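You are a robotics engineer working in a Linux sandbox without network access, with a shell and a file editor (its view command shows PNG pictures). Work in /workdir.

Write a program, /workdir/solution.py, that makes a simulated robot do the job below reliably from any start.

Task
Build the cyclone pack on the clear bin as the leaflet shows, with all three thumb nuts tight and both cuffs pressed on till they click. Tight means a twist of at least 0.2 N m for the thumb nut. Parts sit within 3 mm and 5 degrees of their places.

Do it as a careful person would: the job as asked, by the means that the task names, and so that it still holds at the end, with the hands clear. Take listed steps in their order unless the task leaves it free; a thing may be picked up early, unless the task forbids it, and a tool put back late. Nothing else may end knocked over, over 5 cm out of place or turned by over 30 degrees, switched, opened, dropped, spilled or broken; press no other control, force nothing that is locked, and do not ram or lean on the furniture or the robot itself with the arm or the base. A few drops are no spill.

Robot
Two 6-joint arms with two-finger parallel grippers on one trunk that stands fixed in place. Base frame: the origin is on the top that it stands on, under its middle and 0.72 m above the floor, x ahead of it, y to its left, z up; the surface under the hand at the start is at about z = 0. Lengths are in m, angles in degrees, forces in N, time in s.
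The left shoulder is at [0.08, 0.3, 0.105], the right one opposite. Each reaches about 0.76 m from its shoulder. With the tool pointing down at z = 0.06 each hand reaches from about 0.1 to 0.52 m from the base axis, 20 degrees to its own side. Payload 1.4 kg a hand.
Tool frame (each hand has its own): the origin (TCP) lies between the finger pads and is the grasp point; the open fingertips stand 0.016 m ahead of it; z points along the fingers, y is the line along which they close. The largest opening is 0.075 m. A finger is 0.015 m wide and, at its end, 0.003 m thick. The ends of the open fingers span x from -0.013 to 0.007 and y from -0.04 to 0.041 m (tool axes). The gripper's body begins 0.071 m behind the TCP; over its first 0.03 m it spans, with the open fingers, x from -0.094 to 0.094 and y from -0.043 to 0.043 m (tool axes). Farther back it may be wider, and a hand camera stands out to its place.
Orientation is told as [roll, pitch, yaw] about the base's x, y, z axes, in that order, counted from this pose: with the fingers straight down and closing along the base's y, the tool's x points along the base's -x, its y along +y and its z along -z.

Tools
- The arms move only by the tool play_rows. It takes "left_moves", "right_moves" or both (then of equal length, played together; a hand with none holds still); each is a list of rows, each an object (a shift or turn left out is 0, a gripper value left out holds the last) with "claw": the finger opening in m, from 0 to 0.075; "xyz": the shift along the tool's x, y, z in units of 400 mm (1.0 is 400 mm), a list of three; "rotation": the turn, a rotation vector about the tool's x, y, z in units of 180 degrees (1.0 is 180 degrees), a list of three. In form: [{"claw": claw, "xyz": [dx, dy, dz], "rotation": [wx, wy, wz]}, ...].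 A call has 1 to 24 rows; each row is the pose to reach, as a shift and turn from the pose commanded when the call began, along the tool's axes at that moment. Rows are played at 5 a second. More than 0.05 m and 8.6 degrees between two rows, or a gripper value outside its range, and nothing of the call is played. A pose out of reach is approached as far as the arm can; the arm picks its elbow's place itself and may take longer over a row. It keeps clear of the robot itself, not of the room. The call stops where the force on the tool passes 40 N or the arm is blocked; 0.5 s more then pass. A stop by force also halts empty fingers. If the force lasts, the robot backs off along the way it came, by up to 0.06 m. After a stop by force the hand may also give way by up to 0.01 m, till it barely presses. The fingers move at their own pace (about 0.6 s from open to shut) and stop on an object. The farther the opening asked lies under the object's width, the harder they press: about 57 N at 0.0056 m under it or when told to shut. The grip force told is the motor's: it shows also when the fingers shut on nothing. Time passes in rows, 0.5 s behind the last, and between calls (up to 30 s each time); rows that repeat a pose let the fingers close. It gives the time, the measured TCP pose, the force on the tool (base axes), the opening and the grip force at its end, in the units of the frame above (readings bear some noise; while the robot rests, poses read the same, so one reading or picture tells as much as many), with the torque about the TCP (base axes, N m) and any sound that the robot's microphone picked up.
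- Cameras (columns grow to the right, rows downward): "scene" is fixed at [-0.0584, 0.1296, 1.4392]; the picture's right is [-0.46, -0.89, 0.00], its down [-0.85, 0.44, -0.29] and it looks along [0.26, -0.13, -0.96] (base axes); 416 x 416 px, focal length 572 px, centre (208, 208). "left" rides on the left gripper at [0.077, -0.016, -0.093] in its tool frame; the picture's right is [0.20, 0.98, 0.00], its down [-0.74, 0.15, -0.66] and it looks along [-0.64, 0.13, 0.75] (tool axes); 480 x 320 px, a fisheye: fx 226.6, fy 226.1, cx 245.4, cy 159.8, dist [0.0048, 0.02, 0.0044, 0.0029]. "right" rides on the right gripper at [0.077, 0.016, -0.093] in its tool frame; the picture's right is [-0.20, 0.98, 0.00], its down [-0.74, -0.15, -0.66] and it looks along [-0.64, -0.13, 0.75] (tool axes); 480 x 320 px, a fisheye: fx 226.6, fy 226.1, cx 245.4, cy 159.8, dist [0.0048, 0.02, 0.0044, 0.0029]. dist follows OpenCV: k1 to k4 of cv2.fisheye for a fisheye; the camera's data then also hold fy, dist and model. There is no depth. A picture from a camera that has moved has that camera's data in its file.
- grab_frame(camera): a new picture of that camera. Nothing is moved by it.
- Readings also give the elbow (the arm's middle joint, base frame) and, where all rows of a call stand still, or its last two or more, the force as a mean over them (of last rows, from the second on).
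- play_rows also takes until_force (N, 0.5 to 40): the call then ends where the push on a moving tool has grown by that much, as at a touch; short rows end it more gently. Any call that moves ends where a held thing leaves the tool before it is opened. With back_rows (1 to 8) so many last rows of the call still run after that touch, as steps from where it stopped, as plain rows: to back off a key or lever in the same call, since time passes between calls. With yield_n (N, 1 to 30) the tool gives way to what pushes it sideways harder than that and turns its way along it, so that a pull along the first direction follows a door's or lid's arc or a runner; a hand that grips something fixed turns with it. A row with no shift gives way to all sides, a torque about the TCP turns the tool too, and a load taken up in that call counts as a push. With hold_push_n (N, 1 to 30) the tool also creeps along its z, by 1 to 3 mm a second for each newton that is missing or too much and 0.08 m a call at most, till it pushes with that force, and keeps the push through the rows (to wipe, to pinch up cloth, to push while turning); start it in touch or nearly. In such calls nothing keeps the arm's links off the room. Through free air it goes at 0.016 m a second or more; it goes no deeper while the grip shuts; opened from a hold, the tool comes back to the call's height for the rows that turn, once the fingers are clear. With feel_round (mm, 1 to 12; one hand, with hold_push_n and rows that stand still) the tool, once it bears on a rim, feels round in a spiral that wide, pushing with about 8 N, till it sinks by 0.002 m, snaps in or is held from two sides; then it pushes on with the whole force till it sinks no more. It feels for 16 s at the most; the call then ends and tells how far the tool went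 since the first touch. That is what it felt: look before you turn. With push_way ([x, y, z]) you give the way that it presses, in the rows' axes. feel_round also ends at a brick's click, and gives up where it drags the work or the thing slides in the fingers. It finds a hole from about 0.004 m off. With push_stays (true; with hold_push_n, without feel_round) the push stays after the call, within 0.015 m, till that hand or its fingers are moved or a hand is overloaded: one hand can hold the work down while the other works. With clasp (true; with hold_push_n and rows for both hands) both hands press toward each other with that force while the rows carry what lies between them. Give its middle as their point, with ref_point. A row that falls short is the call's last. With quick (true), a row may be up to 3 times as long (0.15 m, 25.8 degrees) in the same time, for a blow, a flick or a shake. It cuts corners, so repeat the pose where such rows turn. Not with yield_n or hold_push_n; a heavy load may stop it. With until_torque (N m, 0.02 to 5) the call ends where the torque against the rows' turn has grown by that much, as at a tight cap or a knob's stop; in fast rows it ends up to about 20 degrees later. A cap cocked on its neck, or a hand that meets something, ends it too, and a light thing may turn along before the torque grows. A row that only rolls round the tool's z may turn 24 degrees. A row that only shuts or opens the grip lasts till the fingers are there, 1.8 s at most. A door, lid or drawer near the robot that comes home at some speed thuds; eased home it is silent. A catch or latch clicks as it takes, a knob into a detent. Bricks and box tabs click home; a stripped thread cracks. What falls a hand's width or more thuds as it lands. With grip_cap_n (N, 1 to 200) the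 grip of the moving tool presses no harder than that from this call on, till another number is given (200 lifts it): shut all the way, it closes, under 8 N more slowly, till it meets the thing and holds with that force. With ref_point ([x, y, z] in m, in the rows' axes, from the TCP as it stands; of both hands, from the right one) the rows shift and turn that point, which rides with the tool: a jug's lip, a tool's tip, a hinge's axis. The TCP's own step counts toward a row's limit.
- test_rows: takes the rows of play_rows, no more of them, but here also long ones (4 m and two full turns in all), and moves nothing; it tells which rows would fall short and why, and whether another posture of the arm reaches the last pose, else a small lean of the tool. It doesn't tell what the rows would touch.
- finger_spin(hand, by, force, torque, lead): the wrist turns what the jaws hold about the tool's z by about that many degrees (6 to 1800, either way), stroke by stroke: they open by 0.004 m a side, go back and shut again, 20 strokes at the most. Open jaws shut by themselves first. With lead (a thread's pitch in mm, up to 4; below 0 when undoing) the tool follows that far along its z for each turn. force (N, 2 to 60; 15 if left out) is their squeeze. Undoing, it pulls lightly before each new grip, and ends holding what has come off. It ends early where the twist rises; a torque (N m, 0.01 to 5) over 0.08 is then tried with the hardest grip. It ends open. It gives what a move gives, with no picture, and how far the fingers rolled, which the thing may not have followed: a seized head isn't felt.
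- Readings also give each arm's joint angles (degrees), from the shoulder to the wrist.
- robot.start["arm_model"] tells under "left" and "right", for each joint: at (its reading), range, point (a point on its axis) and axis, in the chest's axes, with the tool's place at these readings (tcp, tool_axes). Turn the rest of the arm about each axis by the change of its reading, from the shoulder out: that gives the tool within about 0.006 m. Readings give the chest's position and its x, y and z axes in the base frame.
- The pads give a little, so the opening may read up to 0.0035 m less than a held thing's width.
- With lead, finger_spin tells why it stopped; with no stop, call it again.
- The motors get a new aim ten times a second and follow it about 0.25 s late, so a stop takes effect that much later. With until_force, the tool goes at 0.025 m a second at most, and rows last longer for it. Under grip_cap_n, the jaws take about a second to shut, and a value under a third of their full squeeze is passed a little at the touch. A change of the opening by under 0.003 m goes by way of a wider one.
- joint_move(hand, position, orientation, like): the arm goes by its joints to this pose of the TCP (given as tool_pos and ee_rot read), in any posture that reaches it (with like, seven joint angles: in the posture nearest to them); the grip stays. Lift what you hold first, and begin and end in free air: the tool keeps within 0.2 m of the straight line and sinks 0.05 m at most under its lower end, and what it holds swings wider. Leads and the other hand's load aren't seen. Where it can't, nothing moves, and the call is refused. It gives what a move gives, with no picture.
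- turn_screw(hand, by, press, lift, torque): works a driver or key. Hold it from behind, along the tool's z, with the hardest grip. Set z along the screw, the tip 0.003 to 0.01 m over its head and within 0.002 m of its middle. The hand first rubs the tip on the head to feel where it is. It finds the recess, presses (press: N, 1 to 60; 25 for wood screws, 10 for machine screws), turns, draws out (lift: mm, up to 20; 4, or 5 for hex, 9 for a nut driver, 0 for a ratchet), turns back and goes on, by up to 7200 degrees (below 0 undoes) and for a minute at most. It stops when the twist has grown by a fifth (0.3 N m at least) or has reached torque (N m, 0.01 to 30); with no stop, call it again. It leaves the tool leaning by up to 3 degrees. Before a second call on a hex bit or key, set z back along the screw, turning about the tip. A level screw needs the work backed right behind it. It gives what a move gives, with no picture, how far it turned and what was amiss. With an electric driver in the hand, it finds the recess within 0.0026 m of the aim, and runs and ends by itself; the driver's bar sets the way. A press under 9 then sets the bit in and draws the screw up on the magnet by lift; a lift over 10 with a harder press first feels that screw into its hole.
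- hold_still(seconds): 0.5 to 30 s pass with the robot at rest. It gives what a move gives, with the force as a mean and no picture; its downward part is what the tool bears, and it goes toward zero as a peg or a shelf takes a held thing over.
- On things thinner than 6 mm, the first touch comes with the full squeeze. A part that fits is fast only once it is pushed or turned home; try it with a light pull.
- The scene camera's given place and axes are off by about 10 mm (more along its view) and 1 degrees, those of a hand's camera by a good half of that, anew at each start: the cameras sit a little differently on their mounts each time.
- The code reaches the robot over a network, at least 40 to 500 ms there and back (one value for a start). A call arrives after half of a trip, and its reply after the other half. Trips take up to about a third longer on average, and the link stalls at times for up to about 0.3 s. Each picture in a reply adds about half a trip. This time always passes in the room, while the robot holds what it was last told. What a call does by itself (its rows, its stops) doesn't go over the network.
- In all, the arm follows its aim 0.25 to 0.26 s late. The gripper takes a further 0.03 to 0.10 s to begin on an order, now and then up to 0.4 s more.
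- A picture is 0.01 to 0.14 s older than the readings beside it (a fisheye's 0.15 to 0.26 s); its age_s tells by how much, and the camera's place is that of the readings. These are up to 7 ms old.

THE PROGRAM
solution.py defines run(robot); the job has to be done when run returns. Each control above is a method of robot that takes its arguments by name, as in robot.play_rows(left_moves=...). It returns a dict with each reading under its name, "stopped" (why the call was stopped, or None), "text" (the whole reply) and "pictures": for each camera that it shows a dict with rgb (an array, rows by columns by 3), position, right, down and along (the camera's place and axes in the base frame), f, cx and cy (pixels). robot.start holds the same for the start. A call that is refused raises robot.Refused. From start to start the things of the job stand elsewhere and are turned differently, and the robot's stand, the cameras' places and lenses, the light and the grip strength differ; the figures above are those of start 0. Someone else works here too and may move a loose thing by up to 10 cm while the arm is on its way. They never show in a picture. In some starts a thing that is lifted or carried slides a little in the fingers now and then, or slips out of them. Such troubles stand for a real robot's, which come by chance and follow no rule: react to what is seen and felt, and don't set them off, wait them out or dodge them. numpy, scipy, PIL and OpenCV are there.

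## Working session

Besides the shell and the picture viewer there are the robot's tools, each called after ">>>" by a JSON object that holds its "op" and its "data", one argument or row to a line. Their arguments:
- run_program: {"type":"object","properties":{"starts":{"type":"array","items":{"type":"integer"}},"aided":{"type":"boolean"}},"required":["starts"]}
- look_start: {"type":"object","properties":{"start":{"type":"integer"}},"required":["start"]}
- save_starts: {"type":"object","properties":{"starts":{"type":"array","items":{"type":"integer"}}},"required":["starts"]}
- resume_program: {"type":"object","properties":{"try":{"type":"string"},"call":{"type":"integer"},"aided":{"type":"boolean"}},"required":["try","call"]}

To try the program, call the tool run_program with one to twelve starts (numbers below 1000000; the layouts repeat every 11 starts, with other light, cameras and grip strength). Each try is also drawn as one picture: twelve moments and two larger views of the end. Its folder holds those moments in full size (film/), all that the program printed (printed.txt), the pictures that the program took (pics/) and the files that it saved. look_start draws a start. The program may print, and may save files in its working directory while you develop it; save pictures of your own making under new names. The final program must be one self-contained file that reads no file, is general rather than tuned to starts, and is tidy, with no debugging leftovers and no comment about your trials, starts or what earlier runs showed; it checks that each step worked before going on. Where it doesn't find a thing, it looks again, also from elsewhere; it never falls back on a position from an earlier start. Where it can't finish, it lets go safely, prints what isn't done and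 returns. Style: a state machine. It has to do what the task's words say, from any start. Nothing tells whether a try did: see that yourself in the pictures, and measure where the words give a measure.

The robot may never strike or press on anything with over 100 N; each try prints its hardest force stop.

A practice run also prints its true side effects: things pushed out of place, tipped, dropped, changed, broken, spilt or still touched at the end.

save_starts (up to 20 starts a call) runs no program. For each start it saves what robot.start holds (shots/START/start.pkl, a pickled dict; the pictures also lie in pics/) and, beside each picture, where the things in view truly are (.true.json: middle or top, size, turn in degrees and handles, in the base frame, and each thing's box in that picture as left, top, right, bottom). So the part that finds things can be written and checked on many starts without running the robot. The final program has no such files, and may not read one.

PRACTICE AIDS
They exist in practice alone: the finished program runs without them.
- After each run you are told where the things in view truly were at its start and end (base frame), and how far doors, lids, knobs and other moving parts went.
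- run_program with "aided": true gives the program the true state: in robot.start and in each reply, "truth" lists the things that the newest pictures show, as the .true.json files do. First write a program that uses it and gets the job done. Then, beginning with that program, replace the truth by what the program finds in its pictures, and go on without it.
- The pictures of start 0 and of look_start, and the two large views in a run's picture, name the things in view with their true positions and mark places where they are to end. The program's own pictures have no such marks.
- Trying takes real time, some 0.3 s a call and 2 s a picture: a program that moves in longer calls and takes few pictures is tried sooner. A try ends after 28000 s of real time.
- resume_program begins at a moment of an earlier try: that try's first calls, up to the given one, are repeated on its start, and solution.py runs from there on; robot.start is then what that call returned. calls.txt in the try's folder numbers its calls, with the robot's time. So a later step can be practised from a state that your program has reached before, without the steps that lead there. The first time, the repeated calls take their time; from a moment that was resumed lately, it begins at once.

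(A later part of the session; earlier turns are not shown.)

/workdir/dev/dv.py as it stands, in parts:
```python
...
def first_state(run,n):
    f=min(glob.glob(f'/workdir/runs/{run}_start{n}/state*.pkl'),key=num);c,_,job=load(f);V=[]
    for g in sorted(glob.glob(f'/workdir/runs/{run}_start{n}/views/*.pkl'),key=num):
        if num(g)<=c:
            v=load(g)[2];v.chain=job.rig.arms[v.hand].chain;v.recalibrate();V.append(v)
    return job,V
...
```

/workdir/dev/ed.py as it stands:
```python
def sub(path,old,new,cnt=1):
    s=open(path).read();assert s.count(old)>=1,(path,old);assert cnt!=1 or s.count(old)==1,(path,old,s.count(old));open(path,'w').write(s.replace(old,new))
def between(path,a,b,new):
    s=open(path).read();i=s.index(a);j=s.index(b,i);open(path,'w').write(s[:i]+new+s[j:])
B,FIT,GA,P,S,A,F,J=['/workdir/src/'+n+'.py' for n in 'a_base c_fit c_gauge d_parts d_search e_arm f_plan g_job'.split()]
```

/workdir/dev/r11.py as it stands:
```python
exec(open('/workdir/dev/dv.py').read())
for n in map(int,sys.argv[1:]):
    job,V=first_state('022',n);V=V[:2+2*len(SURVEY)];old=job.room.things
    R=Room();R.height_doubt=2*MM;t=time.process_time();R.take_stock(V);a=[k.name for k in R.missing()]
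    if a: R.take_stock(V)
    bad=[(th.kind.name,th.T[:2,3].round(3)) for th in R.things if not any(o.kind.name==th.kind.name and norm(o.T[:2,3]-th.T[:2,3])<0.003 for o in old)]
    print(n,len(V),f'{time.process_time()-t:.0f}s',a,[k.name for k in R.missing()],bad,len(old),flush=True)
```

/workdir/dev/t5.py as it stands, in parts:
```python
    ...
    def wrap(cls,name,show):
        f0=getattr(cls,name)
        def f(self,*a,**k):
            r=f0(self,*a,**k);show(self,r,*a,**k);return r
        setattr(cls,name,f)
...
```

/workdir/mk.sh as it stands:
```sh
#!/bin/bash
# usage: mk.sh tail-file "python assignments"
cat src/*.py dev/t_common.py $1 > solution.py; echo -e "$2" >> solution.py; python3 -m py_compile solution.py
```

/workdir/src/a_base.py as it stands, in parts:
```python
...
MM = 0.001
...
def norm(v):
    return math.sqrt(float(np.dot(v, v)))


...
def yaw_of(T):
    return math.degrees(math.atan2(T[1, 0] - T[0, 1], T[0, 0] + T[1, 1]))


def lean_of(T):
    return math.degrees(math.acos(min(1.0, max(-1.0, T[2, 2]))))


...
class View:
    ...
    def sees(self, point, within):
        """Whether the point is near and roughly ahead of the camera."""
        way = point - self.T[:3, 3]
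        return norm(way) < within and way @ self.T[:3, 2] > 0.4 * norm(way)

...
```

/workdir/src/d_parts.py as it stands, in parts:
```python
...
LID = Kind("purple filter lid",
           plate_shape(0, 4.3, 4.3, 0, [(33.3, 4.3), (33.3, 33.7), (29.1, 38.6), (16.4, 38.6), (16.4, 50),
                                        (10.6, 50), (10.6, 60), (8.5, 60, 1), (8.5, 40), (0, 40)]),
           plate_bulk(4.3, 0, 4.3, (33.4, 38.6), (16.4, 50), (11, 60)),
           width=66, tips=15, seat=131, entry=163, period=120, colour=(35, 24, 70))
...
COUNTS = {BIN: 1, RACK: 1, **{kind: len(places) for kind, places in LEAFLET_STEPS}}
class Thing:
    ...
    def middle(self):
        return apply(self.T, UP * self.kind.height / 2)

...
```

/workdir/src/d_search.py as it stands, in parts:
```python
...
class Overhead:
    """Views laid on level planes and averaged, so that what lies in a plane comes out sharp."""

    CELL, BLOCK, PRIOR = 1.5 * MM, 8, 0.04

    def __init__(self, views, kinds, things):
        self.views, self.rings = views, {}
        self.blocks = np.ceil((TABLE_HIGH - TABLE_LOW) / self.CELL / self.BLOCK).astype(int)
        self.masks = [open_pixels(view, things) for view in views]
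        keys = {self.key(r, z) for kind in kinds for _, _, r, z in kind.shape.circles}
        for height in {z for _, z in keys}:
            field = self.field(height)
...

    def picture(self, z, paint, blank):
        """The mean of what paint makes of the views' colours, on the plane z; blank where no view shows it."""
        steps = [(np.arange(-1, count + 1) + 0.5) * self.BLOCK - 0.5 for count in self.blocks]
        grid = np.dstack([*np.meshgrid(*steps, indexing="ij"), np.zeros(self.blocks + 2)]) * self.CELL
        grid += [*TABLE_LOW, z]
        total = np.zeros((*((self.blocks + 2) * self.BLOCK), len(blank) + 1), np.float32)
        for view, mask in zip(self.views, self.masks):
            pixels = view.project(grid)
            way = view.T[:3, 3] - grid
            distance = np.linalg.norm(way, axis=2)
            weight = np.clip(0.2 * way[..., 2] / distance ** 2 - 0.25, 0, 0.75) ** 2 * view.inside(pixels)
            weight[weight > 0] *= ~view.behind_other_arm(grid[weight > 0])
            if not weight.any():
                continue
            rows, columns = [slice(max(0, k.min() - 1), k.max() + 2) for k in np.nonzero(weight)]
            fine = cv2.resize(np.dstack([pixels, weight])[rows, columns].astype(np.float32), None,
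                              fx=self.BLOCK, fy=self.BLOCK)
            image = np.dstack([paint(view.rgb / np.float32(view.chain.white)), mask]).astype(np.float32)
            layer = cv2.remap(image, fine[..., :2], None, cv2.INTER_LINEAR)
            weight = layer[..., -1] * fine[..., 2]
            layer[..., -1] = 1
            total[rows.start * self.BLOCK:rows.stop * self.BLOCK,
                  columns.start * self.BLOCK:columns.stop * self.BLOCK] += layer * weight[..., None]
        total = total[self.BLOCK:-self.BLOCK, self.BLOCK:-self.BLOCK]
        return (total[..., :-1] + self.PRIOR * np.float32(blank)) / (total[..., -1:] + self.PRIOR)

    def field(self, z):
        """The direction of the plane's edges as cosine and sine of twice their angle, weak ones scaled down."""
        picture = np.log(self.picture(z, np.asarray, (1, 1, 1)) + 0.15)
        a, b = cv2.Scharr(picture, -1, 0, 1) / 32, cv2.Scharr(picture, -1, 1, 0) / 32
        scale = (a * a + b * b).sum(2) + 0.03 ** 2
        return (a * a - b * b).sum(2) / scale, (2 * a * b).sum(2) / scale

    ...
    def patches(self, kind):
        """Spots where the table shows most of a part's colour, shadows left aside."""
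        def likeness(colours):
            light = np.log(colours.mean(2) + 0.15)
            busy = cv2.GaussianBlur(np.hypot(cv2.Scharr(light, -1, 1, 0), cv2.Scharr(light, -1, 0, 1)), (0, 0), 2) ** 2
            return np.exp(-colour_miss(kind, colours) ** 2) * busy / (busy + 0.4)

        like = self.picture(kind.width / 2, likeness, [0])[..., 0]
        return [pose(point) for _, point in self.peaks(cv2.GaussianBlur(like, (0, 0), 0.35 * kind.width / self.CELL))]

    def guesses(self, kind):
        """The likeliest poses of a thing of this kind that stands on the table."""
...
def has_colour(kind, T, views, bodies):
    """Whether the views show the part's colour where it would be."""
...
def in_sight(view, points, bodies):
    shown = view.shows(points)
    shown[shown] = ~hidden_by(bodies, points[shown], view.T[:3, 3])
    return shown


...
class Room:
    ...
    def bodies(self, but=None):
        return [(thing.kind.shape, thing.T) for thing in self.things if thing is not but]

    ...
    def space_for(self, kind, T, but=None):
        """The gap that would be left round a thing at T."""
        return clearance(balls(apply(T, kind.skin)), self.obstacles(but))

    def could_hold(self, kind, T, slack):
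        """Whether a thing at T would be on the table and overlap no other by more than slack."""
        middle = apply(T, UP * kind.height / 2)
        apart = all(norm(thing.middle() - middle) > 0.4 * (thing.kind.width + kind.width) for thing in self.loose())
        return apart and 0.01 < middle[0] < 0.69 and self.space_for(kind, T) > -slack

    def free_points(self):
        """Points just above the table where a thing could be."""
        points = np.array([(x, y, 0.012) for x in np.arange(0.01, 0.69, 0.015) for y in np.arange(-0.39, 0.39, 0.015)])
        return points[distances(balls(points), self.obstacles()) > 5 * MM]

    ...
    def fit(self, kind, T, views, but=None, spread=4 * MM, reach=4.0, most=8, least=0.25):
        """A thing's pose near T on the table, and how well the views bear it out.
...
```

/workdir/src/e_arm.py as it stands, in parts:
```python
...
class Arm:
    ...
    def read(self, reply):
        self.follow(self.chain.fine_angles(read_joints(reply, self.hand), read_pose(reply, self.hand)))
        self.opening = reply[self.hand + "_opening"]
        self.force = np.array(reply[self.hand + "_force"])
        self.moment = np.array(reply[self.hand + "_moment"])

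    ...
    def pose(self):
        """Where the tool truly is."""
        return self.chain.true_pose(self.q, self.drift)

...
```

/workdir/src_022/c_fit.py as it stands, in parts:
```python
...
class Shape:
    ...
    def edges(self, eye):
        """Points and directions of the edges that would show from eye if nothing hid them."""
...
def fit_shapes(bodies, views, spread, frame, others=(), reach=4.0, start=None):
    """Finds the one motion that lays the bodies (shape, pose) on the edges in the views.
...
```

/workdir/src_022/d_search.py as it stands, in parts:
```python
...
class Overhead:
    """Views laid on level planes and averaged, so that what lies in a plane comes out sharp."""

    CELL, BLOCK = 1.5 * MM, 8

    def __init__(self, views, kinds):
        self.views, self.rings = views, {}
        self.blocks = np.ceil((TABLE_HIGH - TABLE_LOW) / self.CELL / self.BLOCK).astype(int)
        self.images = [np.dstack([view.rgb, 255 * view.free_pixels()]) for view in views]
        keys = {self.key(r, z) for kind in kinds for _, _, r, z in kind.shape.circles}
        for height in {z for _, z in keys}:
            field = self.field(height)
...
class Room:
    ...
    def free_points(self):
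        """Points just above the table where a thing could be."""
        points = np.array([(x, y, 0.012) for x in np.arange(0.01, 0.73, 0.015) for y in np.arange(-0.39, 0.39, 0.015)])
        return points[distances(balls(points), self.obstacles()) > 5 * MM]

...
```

```bash
cd /workdir; cat src/e_arm.py; cat dev/t5.py
```

```text
# ---------------------------------------------------------------- the hand's body

def finger_spheres():
    """One finger in the tool frame, with y counted outwards from its pad."""
    spheres = []
    for z in (14.5, 11, 7, 2.5, -3, -9, -16, -24, -33, -44, -56):
        radius = np.interp(-z, [-16, 12, 45, 60], [3, 7.6, 22, 25]) / 2
        back = np.interp(-z, [-16, -8, 40, 60], [-6, -12, -55, -75]) + radius
        front = 7 - radius
        count = 2 + int((front - back) / max(4.5, 1.5 * radius))
        spheres += [(x, radius, z, radius) for x in np.linspace(back, front, count)]
    return np.array(spheres + [(-88, 14, -60, 12)]) * MM


FINGER = finger_spheres()
PALM = np.array([(x, y, -79, 13) for x in (-82, -56, -30, -4) for y in (-32, -11, 11, 32)]
                + [(-44, 0, -112, 44), (-44, 0, -150, 40)]) * MM
CAMERA = np.array([(85, -18, -102, 20), (57, -12, -104, 10), (35, -8, -110, 10), (15, -4, -116, 10)]) * MM
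HAND_OUTLINE = np.array([(-44, 0, -130, 50), (-44, 0, -70, 65), (-10, 30, -15, 32), (-10, -30, -15, 32),
                         (75, 0, -102, 40)]) * MM


def hand_spheres(hand, opening):
    finger = FINGER + [0, opening / 2, 0, 0]
    return np.vstack([finger, finger * [1, -1, 1, 1], PALM, CAMERA * [1, SIDE[hand], 1, 1]])


def placed_spheres(T, spheres):
    return np.c_[apply(T, spheres[:, :3]), spheres[:, 3]]


# ---------------------------------------------------------------- moving an arm

class Arm:
    """One arm: what it reads, what it was told, and moves in true coordinates."""

    STIFFNESS = np.array([80.0, 80.0, 80.0, 10.0, 10.0, 10.0])

    def __init__(self, rig, hand):
        start = rig.robot.start
        self.rig, self.hand = rig, hand
        self.chain = Chain(start["arm_model"][hand], np.array(start["chest position"]))
        self.q = read_joints(start, hand)
        self.drift = np.zeros(6)
        self.read(start)
        self.command = self.chain.forward(self.q)
        self.claw, self.stopped, self.in_step, self.pushing = self.opening, False, False, 0.0

    def read(self, reply):
        self.follow(self.chain.fine_angles(read_joints(reply, self.hand), read_pose(reply, self.hand)))
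        self.opening = reply[self.hand + "_opening"]
        self.force = np.array(reply[self.hand + "_force"])
        self.moment = np.array(reply[self.hand + "_moment"])

    def follow(self, q):
        self.drift = np.clip(self.drift + (q - self.q) / Chain.PLAY, -1, 1)
        self.q = q

    def pose(self):
        """Where the tool truly is."""
        return self.chain.true_pose(self.q, self.drift)

    def rows(self, commands, claw=None):
        """Rows for play_rows that lead through the commanded poses."""
        rows, back, last = [], inverse(self.command), np.zeros(3)
        for T in commands:
            step = back @ T
            short = turn_vector(step[:3, :3]) / math.pi
            long = short * (1 - 2 / max(norm(short), 1e-9))
            last = long if norm(short) > 0.2 and norm(long - last) < norm(short - last) else short
            rows.append({"xyz": (step[:3, 3] / 0.4).tolist(), "rotation": last.tolist()})
            if claw is not None:
                rows[-1]["claw"] = float(np.clip(claw, 0, 0.075))
        return rows

    def play(self, commands, claw=None, **options):
        """Plays the commanded poses."""
        self.claw = self.claw if claw is None else claw
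        for first in range(0, len(commands), 24):
            chunk = commands[first:first + 24]
            reply = self.rig.call("play_rows", **{self.hand + "_moves": self.rows(chunk, claw)}, **options)
            self.command = chunk[-1]
            self.stopped = bool(reply["stopped"]) or "out of reach" in reply["text"]
            if self.stopped:
                self.command, self.in_step, self.pushing = self.chain.forward(self.q), False, 0.0
                return

    def get_in_step(self):
        """Makes the robot's commanded pose a known one again, as it is lost at each stop."""
        if not self.in_step:
            self.command = self.chain.forward(self.q)
            angles = Rotation.from_matrix(self.command[:3, :3] @ TOOL_DOWN).as_euler("xyz", degrees=True)
            try:
                self.rig.call("joint_move", hand=self.hand, position=self.command[:3, 3].tolist(),
                              orientation=angles.tolist(), like=np.insert(np.degrees(self.q), 2, 0).tolist())
                self.in_step = True
            except self.rig.robot.Refused:
                pass

    def along(self, path, pace=1.0):
        """Commanded poses, a row apart, that follow a path of joint angles and ease in and out."""
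        fine = [path[0]]
        for a, b in zip(path, path[1:]):
            count = 1 + int(np.abs(b - a).max() / 0.04)
            fine += [a + (b - a) * k / count for k in range(1, count + 1)]
        poses = [self.chain.forward(q) for q in fine]
        steps = [gap(A, B) for A, B in zip(poses, poses[1:])]
        length = np.cumsum([0] + [max(norm(s[:3]) / 0.04, norm(s[3:]) / 0.13, 1e-9) for s in steps]) / pace
        count = int(length[-1]) + 3
        speed = np.minimum(1.0, 0.4 * np.minimum(np.arange(count) + 1, count - np.arange(count)))
        marks = np.cumsum(speed) / speed.sum() * length[-1]
        return [self.chain.forward(np.array([np.interp(m, length, joint) for joint in np.array(fine).T]))
                for m in marks]

    def allows(self, path, claw=None):
        """Whether the robot itself finds nothing against a path of joint angles from here."""
        self.get_in_step()
        path = [self.q, *path]
        spans = np.array([np.abs(b - a).max() for a, b in zip(path, path[1:])]) + 1e-6
        counts = 1 + (spans / spans.sum() * (24 - len(spans))).astype(int)
        poses = [self.chain.forward(a + (b - a) * k / count)
                 for a, b, count in zip(path, path[1:], counts) for k in range(1, count + 1)]
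        return "fall short" not in self.rig.call("test_rows", **{self.hand + "_moves": self.rows(poses, claw)})["text"]

    def travel(self, path, claw=None, pace=1.0):
        """Follows a path of joint angles; returns whether nothing stopped it."""
        self.get_in_step()
        commands = self.along([self.q, *path], pace)
        self.play(self.line(gap(self.command, commands[0]), 0.04) + commands[1:] + commands[-1:] * 2, claw)
        return not self.stopped

    def line(self, step, row=0.01):
        """Commanded poses that go on by step (shift and turn) from the present command."""
        count = 1 + int(max(norm(step[:3]) / row, norm(step[3:]) / max(0.01, min(0.13, 8 * row))))
        return [nudged(self.command, step * k / count) for k in range(1, count + 1)]

    def shift(self, shift, row=0.01, **options):
        self.play(self.line(np.r_[shift, 0, 0, 0], row), **options)

    def glide(self, T, row=0.01, **options):
        """Goes straight to the true pose T, as far as the joints' friction lets it."""
        aim = self.chain.forward(self.q) @ inverse(self.chain.true_pose(self.q)) @ T
        self.play(self.line(gap(self.command, aim), row), **options)

    def rise_to(self, T):
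        """Goes straight up to the height of T."""
        self.glide(at_height(self.pose(), max(T[2, 3], self.pose()[2, 3])), 0.008)

    def settle(self, T, within, tries=4):
        """Nudges the tool until its point is within (level, upright, turn) of T."""
        for _ in range(tries + 1):
            miss = gap(self.pose(), T)
            if norm(miss[:2]) < within[0] and abs(miss[2]) < within[1] and norm(miss[3:]) < within[2]:
                return True
            if _ < tries:
                commands = self.line(0.8 * miss, min(0.005, max(1e-4, 0.51 * norm(miss[:3]))))
                self.play(commands + commands[-1:])
        return False

    def grip(self, claw):
        self.play([self.command] * 3, claw)

    def press(self, force):
        """Pushes down on what the tool rests on, with the joints led so that the tool keeps its pose."""
        torque = self.chain.jacobian(self.q)[1][:3].T @ (-UP * (force - self.pushing))
        step = gap(self.chain.forward(self.q), self.chain.forward(self.q + torque / self.STIFFNESS))
        commands = self.line(step, 0.005)
        self.pushing = force
        self.play(commands + commands[-1:] * 2)

    def holds(self, kind):
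        return self.claw == 0 and abs(self.opening - kind.width + MM) < 4 * MM

    def look(self):
        time.sleep(0.25)
        picture, other = self.rig.call("grab_frame", camera=self.hand)["pictures"][self.hand], self.other()
        return View(picture, self.hand, self.chain, self.q, self.drift, self.opening, other.outline(other.q))

    def other(self):
        return self.rig.arms[HANDS[self.hand == "left"]]

    def outline(self, q):
        """A few spheres that cover the arm."""
        T, points, _, _ = self.chain.frames(q, True)
        upper = [(*(points[1] + (points[2] - points[1]) * share), 0.055) for share in (-0.25, 0, 0.25, 0.5, 0.75)]
        return np.vstack([upper, self.link_spheres(q), placed_spheres(T, HAND_OUTLINE)])

    def link_spheres(self, q):
        _, points, _, _ = self.chain.frames(q, True)
        centres = [points[2] + (points[3] - points[2]) * share for share in (0, 0.25, 0.5, 0.75, 1)]
        return np.c_[centres + [points[4], points[5]], [0.05, 0.04, 0.04, 0.04, 0.045, 0.042, 0.042]]

    def bulk(self, q):
        """Blocks that enclose the arm."""
        return blocks(*[(x, y, 0, r, z - r, z + r) for x, y, z, r in self.outline(q)])


class Rig:
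    """The robot with its two arms."""

    def __init__(self, robot):
        self.robot, self.sounds = robot, []
        self.arms = {hand: Arm(self, hand) for hand in HANDS}

    def call(self, name, **arguments):
        reply = getattr(self.robot, name)(**arguments)
        if "left_tool_pos" in reply:
            for arm in self.arms.values():
                arm.read(reply)
        self.sounds += [line for line in reply["text"].splitlines() if line.startswith("heard")]
        return reply
# development wrapper: logs, checkpoints, resume
import sys as _sys, traceback as _tb, os as _os
RESUME=None;LAST=None;VERB=1;DROPS=None;SLIPS={}
def mm(x): return (np.array(x)*np.r_[[1e3]*3,[57.3]*3][:len(x)]).round(1)
def run(robot):
    G=run.__globals__;L=open('log.txt','w',buffering=1);N=[0];T=[0.];LOG=[];TR=[];HF=[];QS=[];ST=[]
    def log(*a): print(f'[{N[0]} {T[0]:.0f}]',*a,file=L)
    pr=print
    def both(*a,**k):
        pr(*a,**k)
        if 'file' not in k: log('PRINT',*a)
    G['print']=both;G['log']=log
    job=Job(robot);state='survey';_os.makedirs('views',exist_ok=True)
    if RESUME:
        N[0],state,job=load(RESUME,robot)
        for a in job.arms: a.in_step=False;a.read(robot.start)
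    call0=Rig.call
    def counted(self,name,**kw):
        N[0]+=1
        try: r=call0(self,name,**kw)
        except robot.Refused as e: log('REFUSED',name,e);raise
        T[0]=r.get('time',T[0]) or T[0]
        if r.get('truth'): TR[:]=r['truth']
        if name=='test_rows':
            if 'fall short' in r['text']: log('   test:',r['text'][:200].replace('\n',' | '))
        elif name!='grab_frame':
            extra=[l for l in r['text'].split('\n') if not l.startswith(('time','left_','right_','chest','left joints','right joints','stops so far'))]
            if extra: log('   text:',extra)
        return r
    Rig.call=counted
    fit0=fit_shapes
    def fit(bodies,views,*a,**k):
        f=fit0(bodies,views,*a,**k);fr=_sys._getframe(1);who=fr.f_code.co_name
        if who in('fit','<genexpr>'): who=fr.f_back.f_code.co_name+'/'+who
        if 'check_held' in who: HF.append(f)
        elif len(views)==1 and 'sighting' not in who and 'guesses' not in who and 'listcomp' not in who and (f.quality<0.3 and f.count or 'doubt' not in who):
            nm=[n for n,kd in dict(KN,rack=RACK).items() if kd.shape is bodies[-1][0]][0]
            log('   fit',who,nm,'q',round(f.quality,2),f.count,mm(f.step))
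        return f
    G['fit_shapes']=fit
    look0=Arm.look
    def look(arm):
        v=look0(arm);held=job.held.copy() if job.held is not None else None
        dump((N[0],cur[0],v,job.thing and Thing(job.thing.kind,job.thing.T.copy()),held,list(TR)),f'views/{N[0]}.pkl');return v
    Arm.look=look
    def wrap(cls,name,show):
        f0=getattr(cls,name)
        def f(self,*a,**k):
            r=f0(self,*a,**k);show(self,r,*a,**k);return r
        setattr(cls,name,f)
    def st(arm): return f'F{arm.force} M{arm.moment} o{arm.opening}'
    def off(j): return mm(gap(j.seat,j.arm.pose()@j.held)) if j.held is not None and j.seat is not None else ''
    def held_log(j,r):
        b=max(HF[1:],key=lambda f:f.quality);log('   held',j.thing.kind.name,'q',round(HF[0].quality,2),mm(HF[0].step),*(('SLID' if b.quality>max(1.6*HF[0].quality,HF[0].quality+0.17) else 'alt',round(b.quality,2),mm(b.step)) if b.quality>HF[0].quality+0.03 else ()),'o',j.arm.opening);HF.clear()
    wrap(Job,'check_held',held_log)
    settle0=Arm.settle
    def settle(a,T_,*x):
        ST[:]=[T_,mm(gap(T_,a.pose())[:3])];r=settle0(a,T_,*x)
        if not(cur[0]=='screw' and r): log('   settle',r,*ST[1:],mm(gap(T_,a.pose()))[3:])
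        return r
    Arm.settle=settle
    wrap(Arm,'grip',lambda a,r,c:cur[0]=='screw' or log('   grip',c,st(a)))
    wrap(Arm,'press',lambda a,r,c:log('   press',c,off(job),st(a)))
    wrap(Job,'lower',lambda j,r,aim:log('   lowered',round(r*1e3,1),off(j),st(j.arm)))
    def played(a,r,*x,**k):
        who=_sys._getframe(2).f_code.co_name;QS.append((N[0],cur[0],who,a.hand,a.q.copy(),a.command.copy(),a.force.copy(),a.moment.copy(),a.opening,a.claw))
        if who=='settle': ST.append(mm(gap(ST[0],a.pose())[:3]))
        if who=='lower': log('     step',off(job),a.force)
    wrap(Arm,'play',played)
    wrap(Job,'sweep',lambda j,r,a,b,*x,**k:a>b and log('   sweep',a,b,mm(gap(j.nut_pose(b),j.arm.pose())),st(j.arm)))
    wrap(Job,'approach',lambda j,r,ts:log('   approach',r,len(ts),*((j.arm.hand,'tilt',j.transfer.tilt,'goal',mm(j.transfer.goal[:3,3]),round(lean_of(j.transfer.goal)),'cost',round(j.transfer.cost,2),'room',mm([j.transfer.pick.room,j.transfer.place.room]),'aside',mm(j.transfer.pick.aside),'at',mm(j.thing.T[:3,3])) if ts else ())))
    wrap(Room,'take_stock',lambda R,r,vs,**k:log('   stock',len(vs),'missing',[k.name for k in R.missing()],'fallen',[(t.kind.name,mm(t.middle()),round(lean_of(t.T))) for t in R.things if not t.upright()]))
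    wrap(Job,'sighting',lambda j,r,v:log('   sighting',mm(gap(j.thing.T,r[0])),r[1] and round(r[1],2)))
    cur=[state];state=getattr(job,state)
    START=int(_os.getcwd().split('start')[-1])
    def step(state):
        cur[0]=state.__name__;log('==',cur[0],job.todo[0][0].name if job.todo else '','cpu',round(time.process_time()),'MB',__import__('resource').getrusage(0).ru_maxrss//1024)
        if cur[0] in('choose','search','reach_nut','dropped'):
            vs=job.views
            if cur[0]!='search': job.views=[]
            dump((N[0],cur[0],job),f'state{N[0]}.pkl');job.views=vs
        try: return state()
        except robot.Refused as e:
            log(_tb.format_exc())
            for a in job.arms: a.in_step=False
            return job.setback('refused',job.resume)
    def until(state,*names):
        while state and state.__name__ not in names: state=step(state)
        return state
    def truth(kind): log('   TRUTH',[{k:v for k,v in t.items() if k not in('name','box')} for t in TR if t['name']==kind.name])
    def drop(kind,lean,z):
        job.setbacks=0;job.bad_poses=[];job.spot=None;job.todo=[(kind,None)];rng=np.random.default_rng(START);log('#### DROP',kind.name,lean,z)
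        for _ in range(3):
            found=[]
            for th in [t for t in job.room.loose() if t.kind is kind and t.upright()]:
                picks=job.picks_for(th)
                spots=sorted(job.free_spots(th),key=lambda s:-job.room.space_for(kind,s))[:12]
                for s in spots:
                    for yaw in rng.permutation(12)*30:
                        found+=pair_up(th,picks,job.places_for(th,shifted(s,UP*z)@pose(R=yaw_turn(yaw))@kind.leaning(lean),0.01,picks))[:1]
                        if found: break
                    if len(found)>3: break
                if found: break
            if not job.approach(found): log('cannot');return
            s=until(job.pick,'set_down','choose','finish')
            if s and s.__name__=='set_down': break
        else: return
        job.arm.grip(min(0.075,kind.width+0.012));job.arm.grip(0.0)
        old=[t for t in job.room.things if t is not job.thing];until(job.dropped,'choose','finish')
        for _ in range(5):
            truth(kind);new=[t for t in job.room.loose() if t.kind is kind and (t not in old)]
            log('#### FOUND',[(mm(t.middle()),round(lean_of(t.T))) for t in new])
            new=[t for t in new if not t.upright()]
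            if not new: return
            job.spot=None;t0=time.process_time();ts=job.relays(new[0],job.picks_for(new[0]));log('   planned',len(ts),round(time.process_time()-t0))
            if not (job.approach(ts) or job.approach(job.clearings(new[0]))): log('#### NO WAY');return
            until(job.pick,'choose','finish')
    slips=list(SLIPS.get(START,[]));travel0=Arm.travel
    def travel(a,path,claw=None,pace=1.0):
        if slips and cur[0]=='carry' and job.spot and KN[slips[0]] is job.thing.kind:
            slips.pop(0);log('#### SLIP');travel0(a,[path[0] if len(path)>1 else (a.q*2+path[0])/3],claw,pace);a.grip(min(0.075,job.thing.kind.width+0.012));a.grip(0.0);return False
        return travel0(a,path,claw,pace)
    Arm.travel=travel
    try:
        if DROPS:
            until(state,'choose')
            for name,lean,z in DROPS[START]: drop(KN[name],lean,z)
            state=job.finish
        while state:
            if LAST is not None and len(job.todo)<=LAST: break
            state=step(state)
        print('left:',[k.name for k,_ in job.todo])
    except Exception:
        log(_tb.format_exc());raise
    finally: dump(QS,'qs.pkl')
```

```bash
cd /workdir; cat > /tmp/v2.py <<'EOF'
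exec(open('/workdir/dev/dv.py').read())
job,V=first_state('022',1);V=V[:38];R=job.room
for t in R.things: t.kind=next(k for k in COUNTS if k.name==t.kind.name)
for t in list(R.things):
    R.things.remove(t)
    m=t.middle();W=[v for v in V if v.sees(m,0.5) and in_sight(v,m[None],R.bodies())[0]];W=sorted(W,key=lambda v:norm(v.T[:3,3]-m))[:8]
    f=fit_shapes([(t.kind.shape,t.T)],W,[4*MM,4*MM,2*MM,0,0,.05*bool(t.kind.period)],pose(m),R.bodies())
    print(t.kind.name,t.T[:2,3].round(3),len(W),round(f.quality,2),round(f.count/len(t.kind.shape.edges(np.array([0.2, 0, 0.3]))[0]),2),round(R.space_for(t.kind,t.T)*1e3),R.could_hold(t.kind,t.T,3*MM),has_colour(t.kind,t.T,W,R.bodies()))
    if t.kind is LID:
        O=Overhead(V,[LID],R.things);G=O.guesses(LID);print([k for k,T in enumerate(G) if norm(T[:2,3]-t.T[:2,3])<0.006],[k for k,T in enumerate(G) if R.could_hold(LID,T,4*MM)])
        print([(round(norm(T[:2,3]-t.T[:2,3])*1e3),round(wrap(3*(yaw_of(T)-yaw_of(t.T)))/3),R.fit(LID,T,V)[1]) for T in G[:4]])
    R.things.append(t)
EOF
python3 /tmp/v2.py
```

```text
clear bin [0.359 0.004] 8 0.4 4.73 14 True True
wooden rack [ 0.264 -0.152] 8 0.56 4.92 -1 True True
black cone carrier [0.295 0.281] 8 0.58 6.07 23 True True
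orange gasket [0.451 0.268] 8 0.5 6.32 4 True True
grey vortex plate [ 0.358 -0.263] 8 0.39 5.86 7 True True
purple filter lid [ 0.658 -0.259] 6 0.42 4.58 78 True True
[] [24]
[(392, -16, np.float64(0.0)), (701, -40, np.float64(0.0)), (366, 40, np.float64(0.0)), (461, 18, None)]
blue foam sleeve [ 0.147 -0.003] 8 0.56 5.73 55 True True
mesh shroud [0.184 0.103] 8 0.51 7.55 33 True True
red dust tube [ 0.248 -0.045] 8 0.45 6.31 17 True True
white pleated filter [0.493 0.056] 8 0.48 5.61 29 True True
green inlet cuff [ 0.204 -0.209] 8 0.5 5.97 1 True True
yellow outlet cuff [ 0.502 -0.109] 8 0.41 5.62 49 True True
purple cone [0.319 0.151] 8 0.57 7.13 29 True True
purple cone [ 0.432 -0.145] 8 0.51 7.33 52 True True
purple cone [ 0.509 -0.195] 8 0.49 7.12 25 True True
purple cone [0.237 0.031] 8 0.51 6.58 22 True True
purple cone [ 0.236 -0.317] 8 0.55 7.52 67 True True
purple cone [ 0.499 -0.242] 8 0.5 7.18 25 True True
thumb nut [0.256 0.116] 8 0.62 5.59 33 True True
thumb nut [0.086 0.107] 8 0.58 5.64 57 True True
thumb nut [0.371 0.149] 8 0.52 5.64 29 True True
```

```bash
cd /workdir; cat > /tmp/e5.py <<'EOF'
exec(open('/workdir/dev/ed.py').read())
sub(S,'CELL, BLOCK, PRIOR = 1.5 * MM, 8, 0.04','CELL, BLOCK = 1.5 * MM, 8')
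sub(S,'''    def picture(self, z, paint, blank):
        """The mean of what paint makes of the views' colours, on the plane z; blank where no view shows it."""
''','''    def picture(self, z, paint, blank, blank_weight):
        """The mean, on the plane z, of a blank and of what paint makes of the views' colours."""
''')
sub(S,'(total[..., :-1] + self.PRIOR * np.float32(blank)) / (total[..., -1:] + self.PRIOR)','(total[..., :-1] + blank_weight * np.float32(blank)) / (total[..., -1:] + blank_weight)')
sub(S,'self.picture(z, np.asarray, (1, 1, 1))','self.picture(z, np.asarray, (1, 1, 1), 1e-4)')
sub(S,'likeness, [0])','likeness, [0], 0.04)')
sub(S,'0.01 < middle[0] < 0.69','0.01 < middle[0] < (0.74 if lean_of(T) < 8 else 0.66)')
sub(S,'np.arange(0.01, 0.69, 0.015)','np.arange(0.01, 0.73, 0.015)')
EOF
python3 /tmp/e5.py
(python3 dev/r11.py 1 2 3 4 6 7 > /tmp/a0 2>&1 & python3 dev/r11.py 5 8 9 10 11 > /tmp/a1 2>&1; wait); sort -n /tmp/a0 /tmp/a1; ./mk.sh dev/t5.py ""
```

```text
1 38 33s [] [] [] 21
2 38 34s [] [] [] 21
3 38 33s [] [] [] 21
4 38 30s [] [] [] 21
5 38 40s ['thumb nut'] [] [('thumb nut', array([ 0.331, -0.115]))] 20
6 38 29s [] [] [] 21
7 38 32s [] [] [] 21
8 38 33s [] [] [] 21
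9 38 32s [] [] [] 21
10 38 30s [] [] [] 21
11 38 31s [] [] [] 21
```

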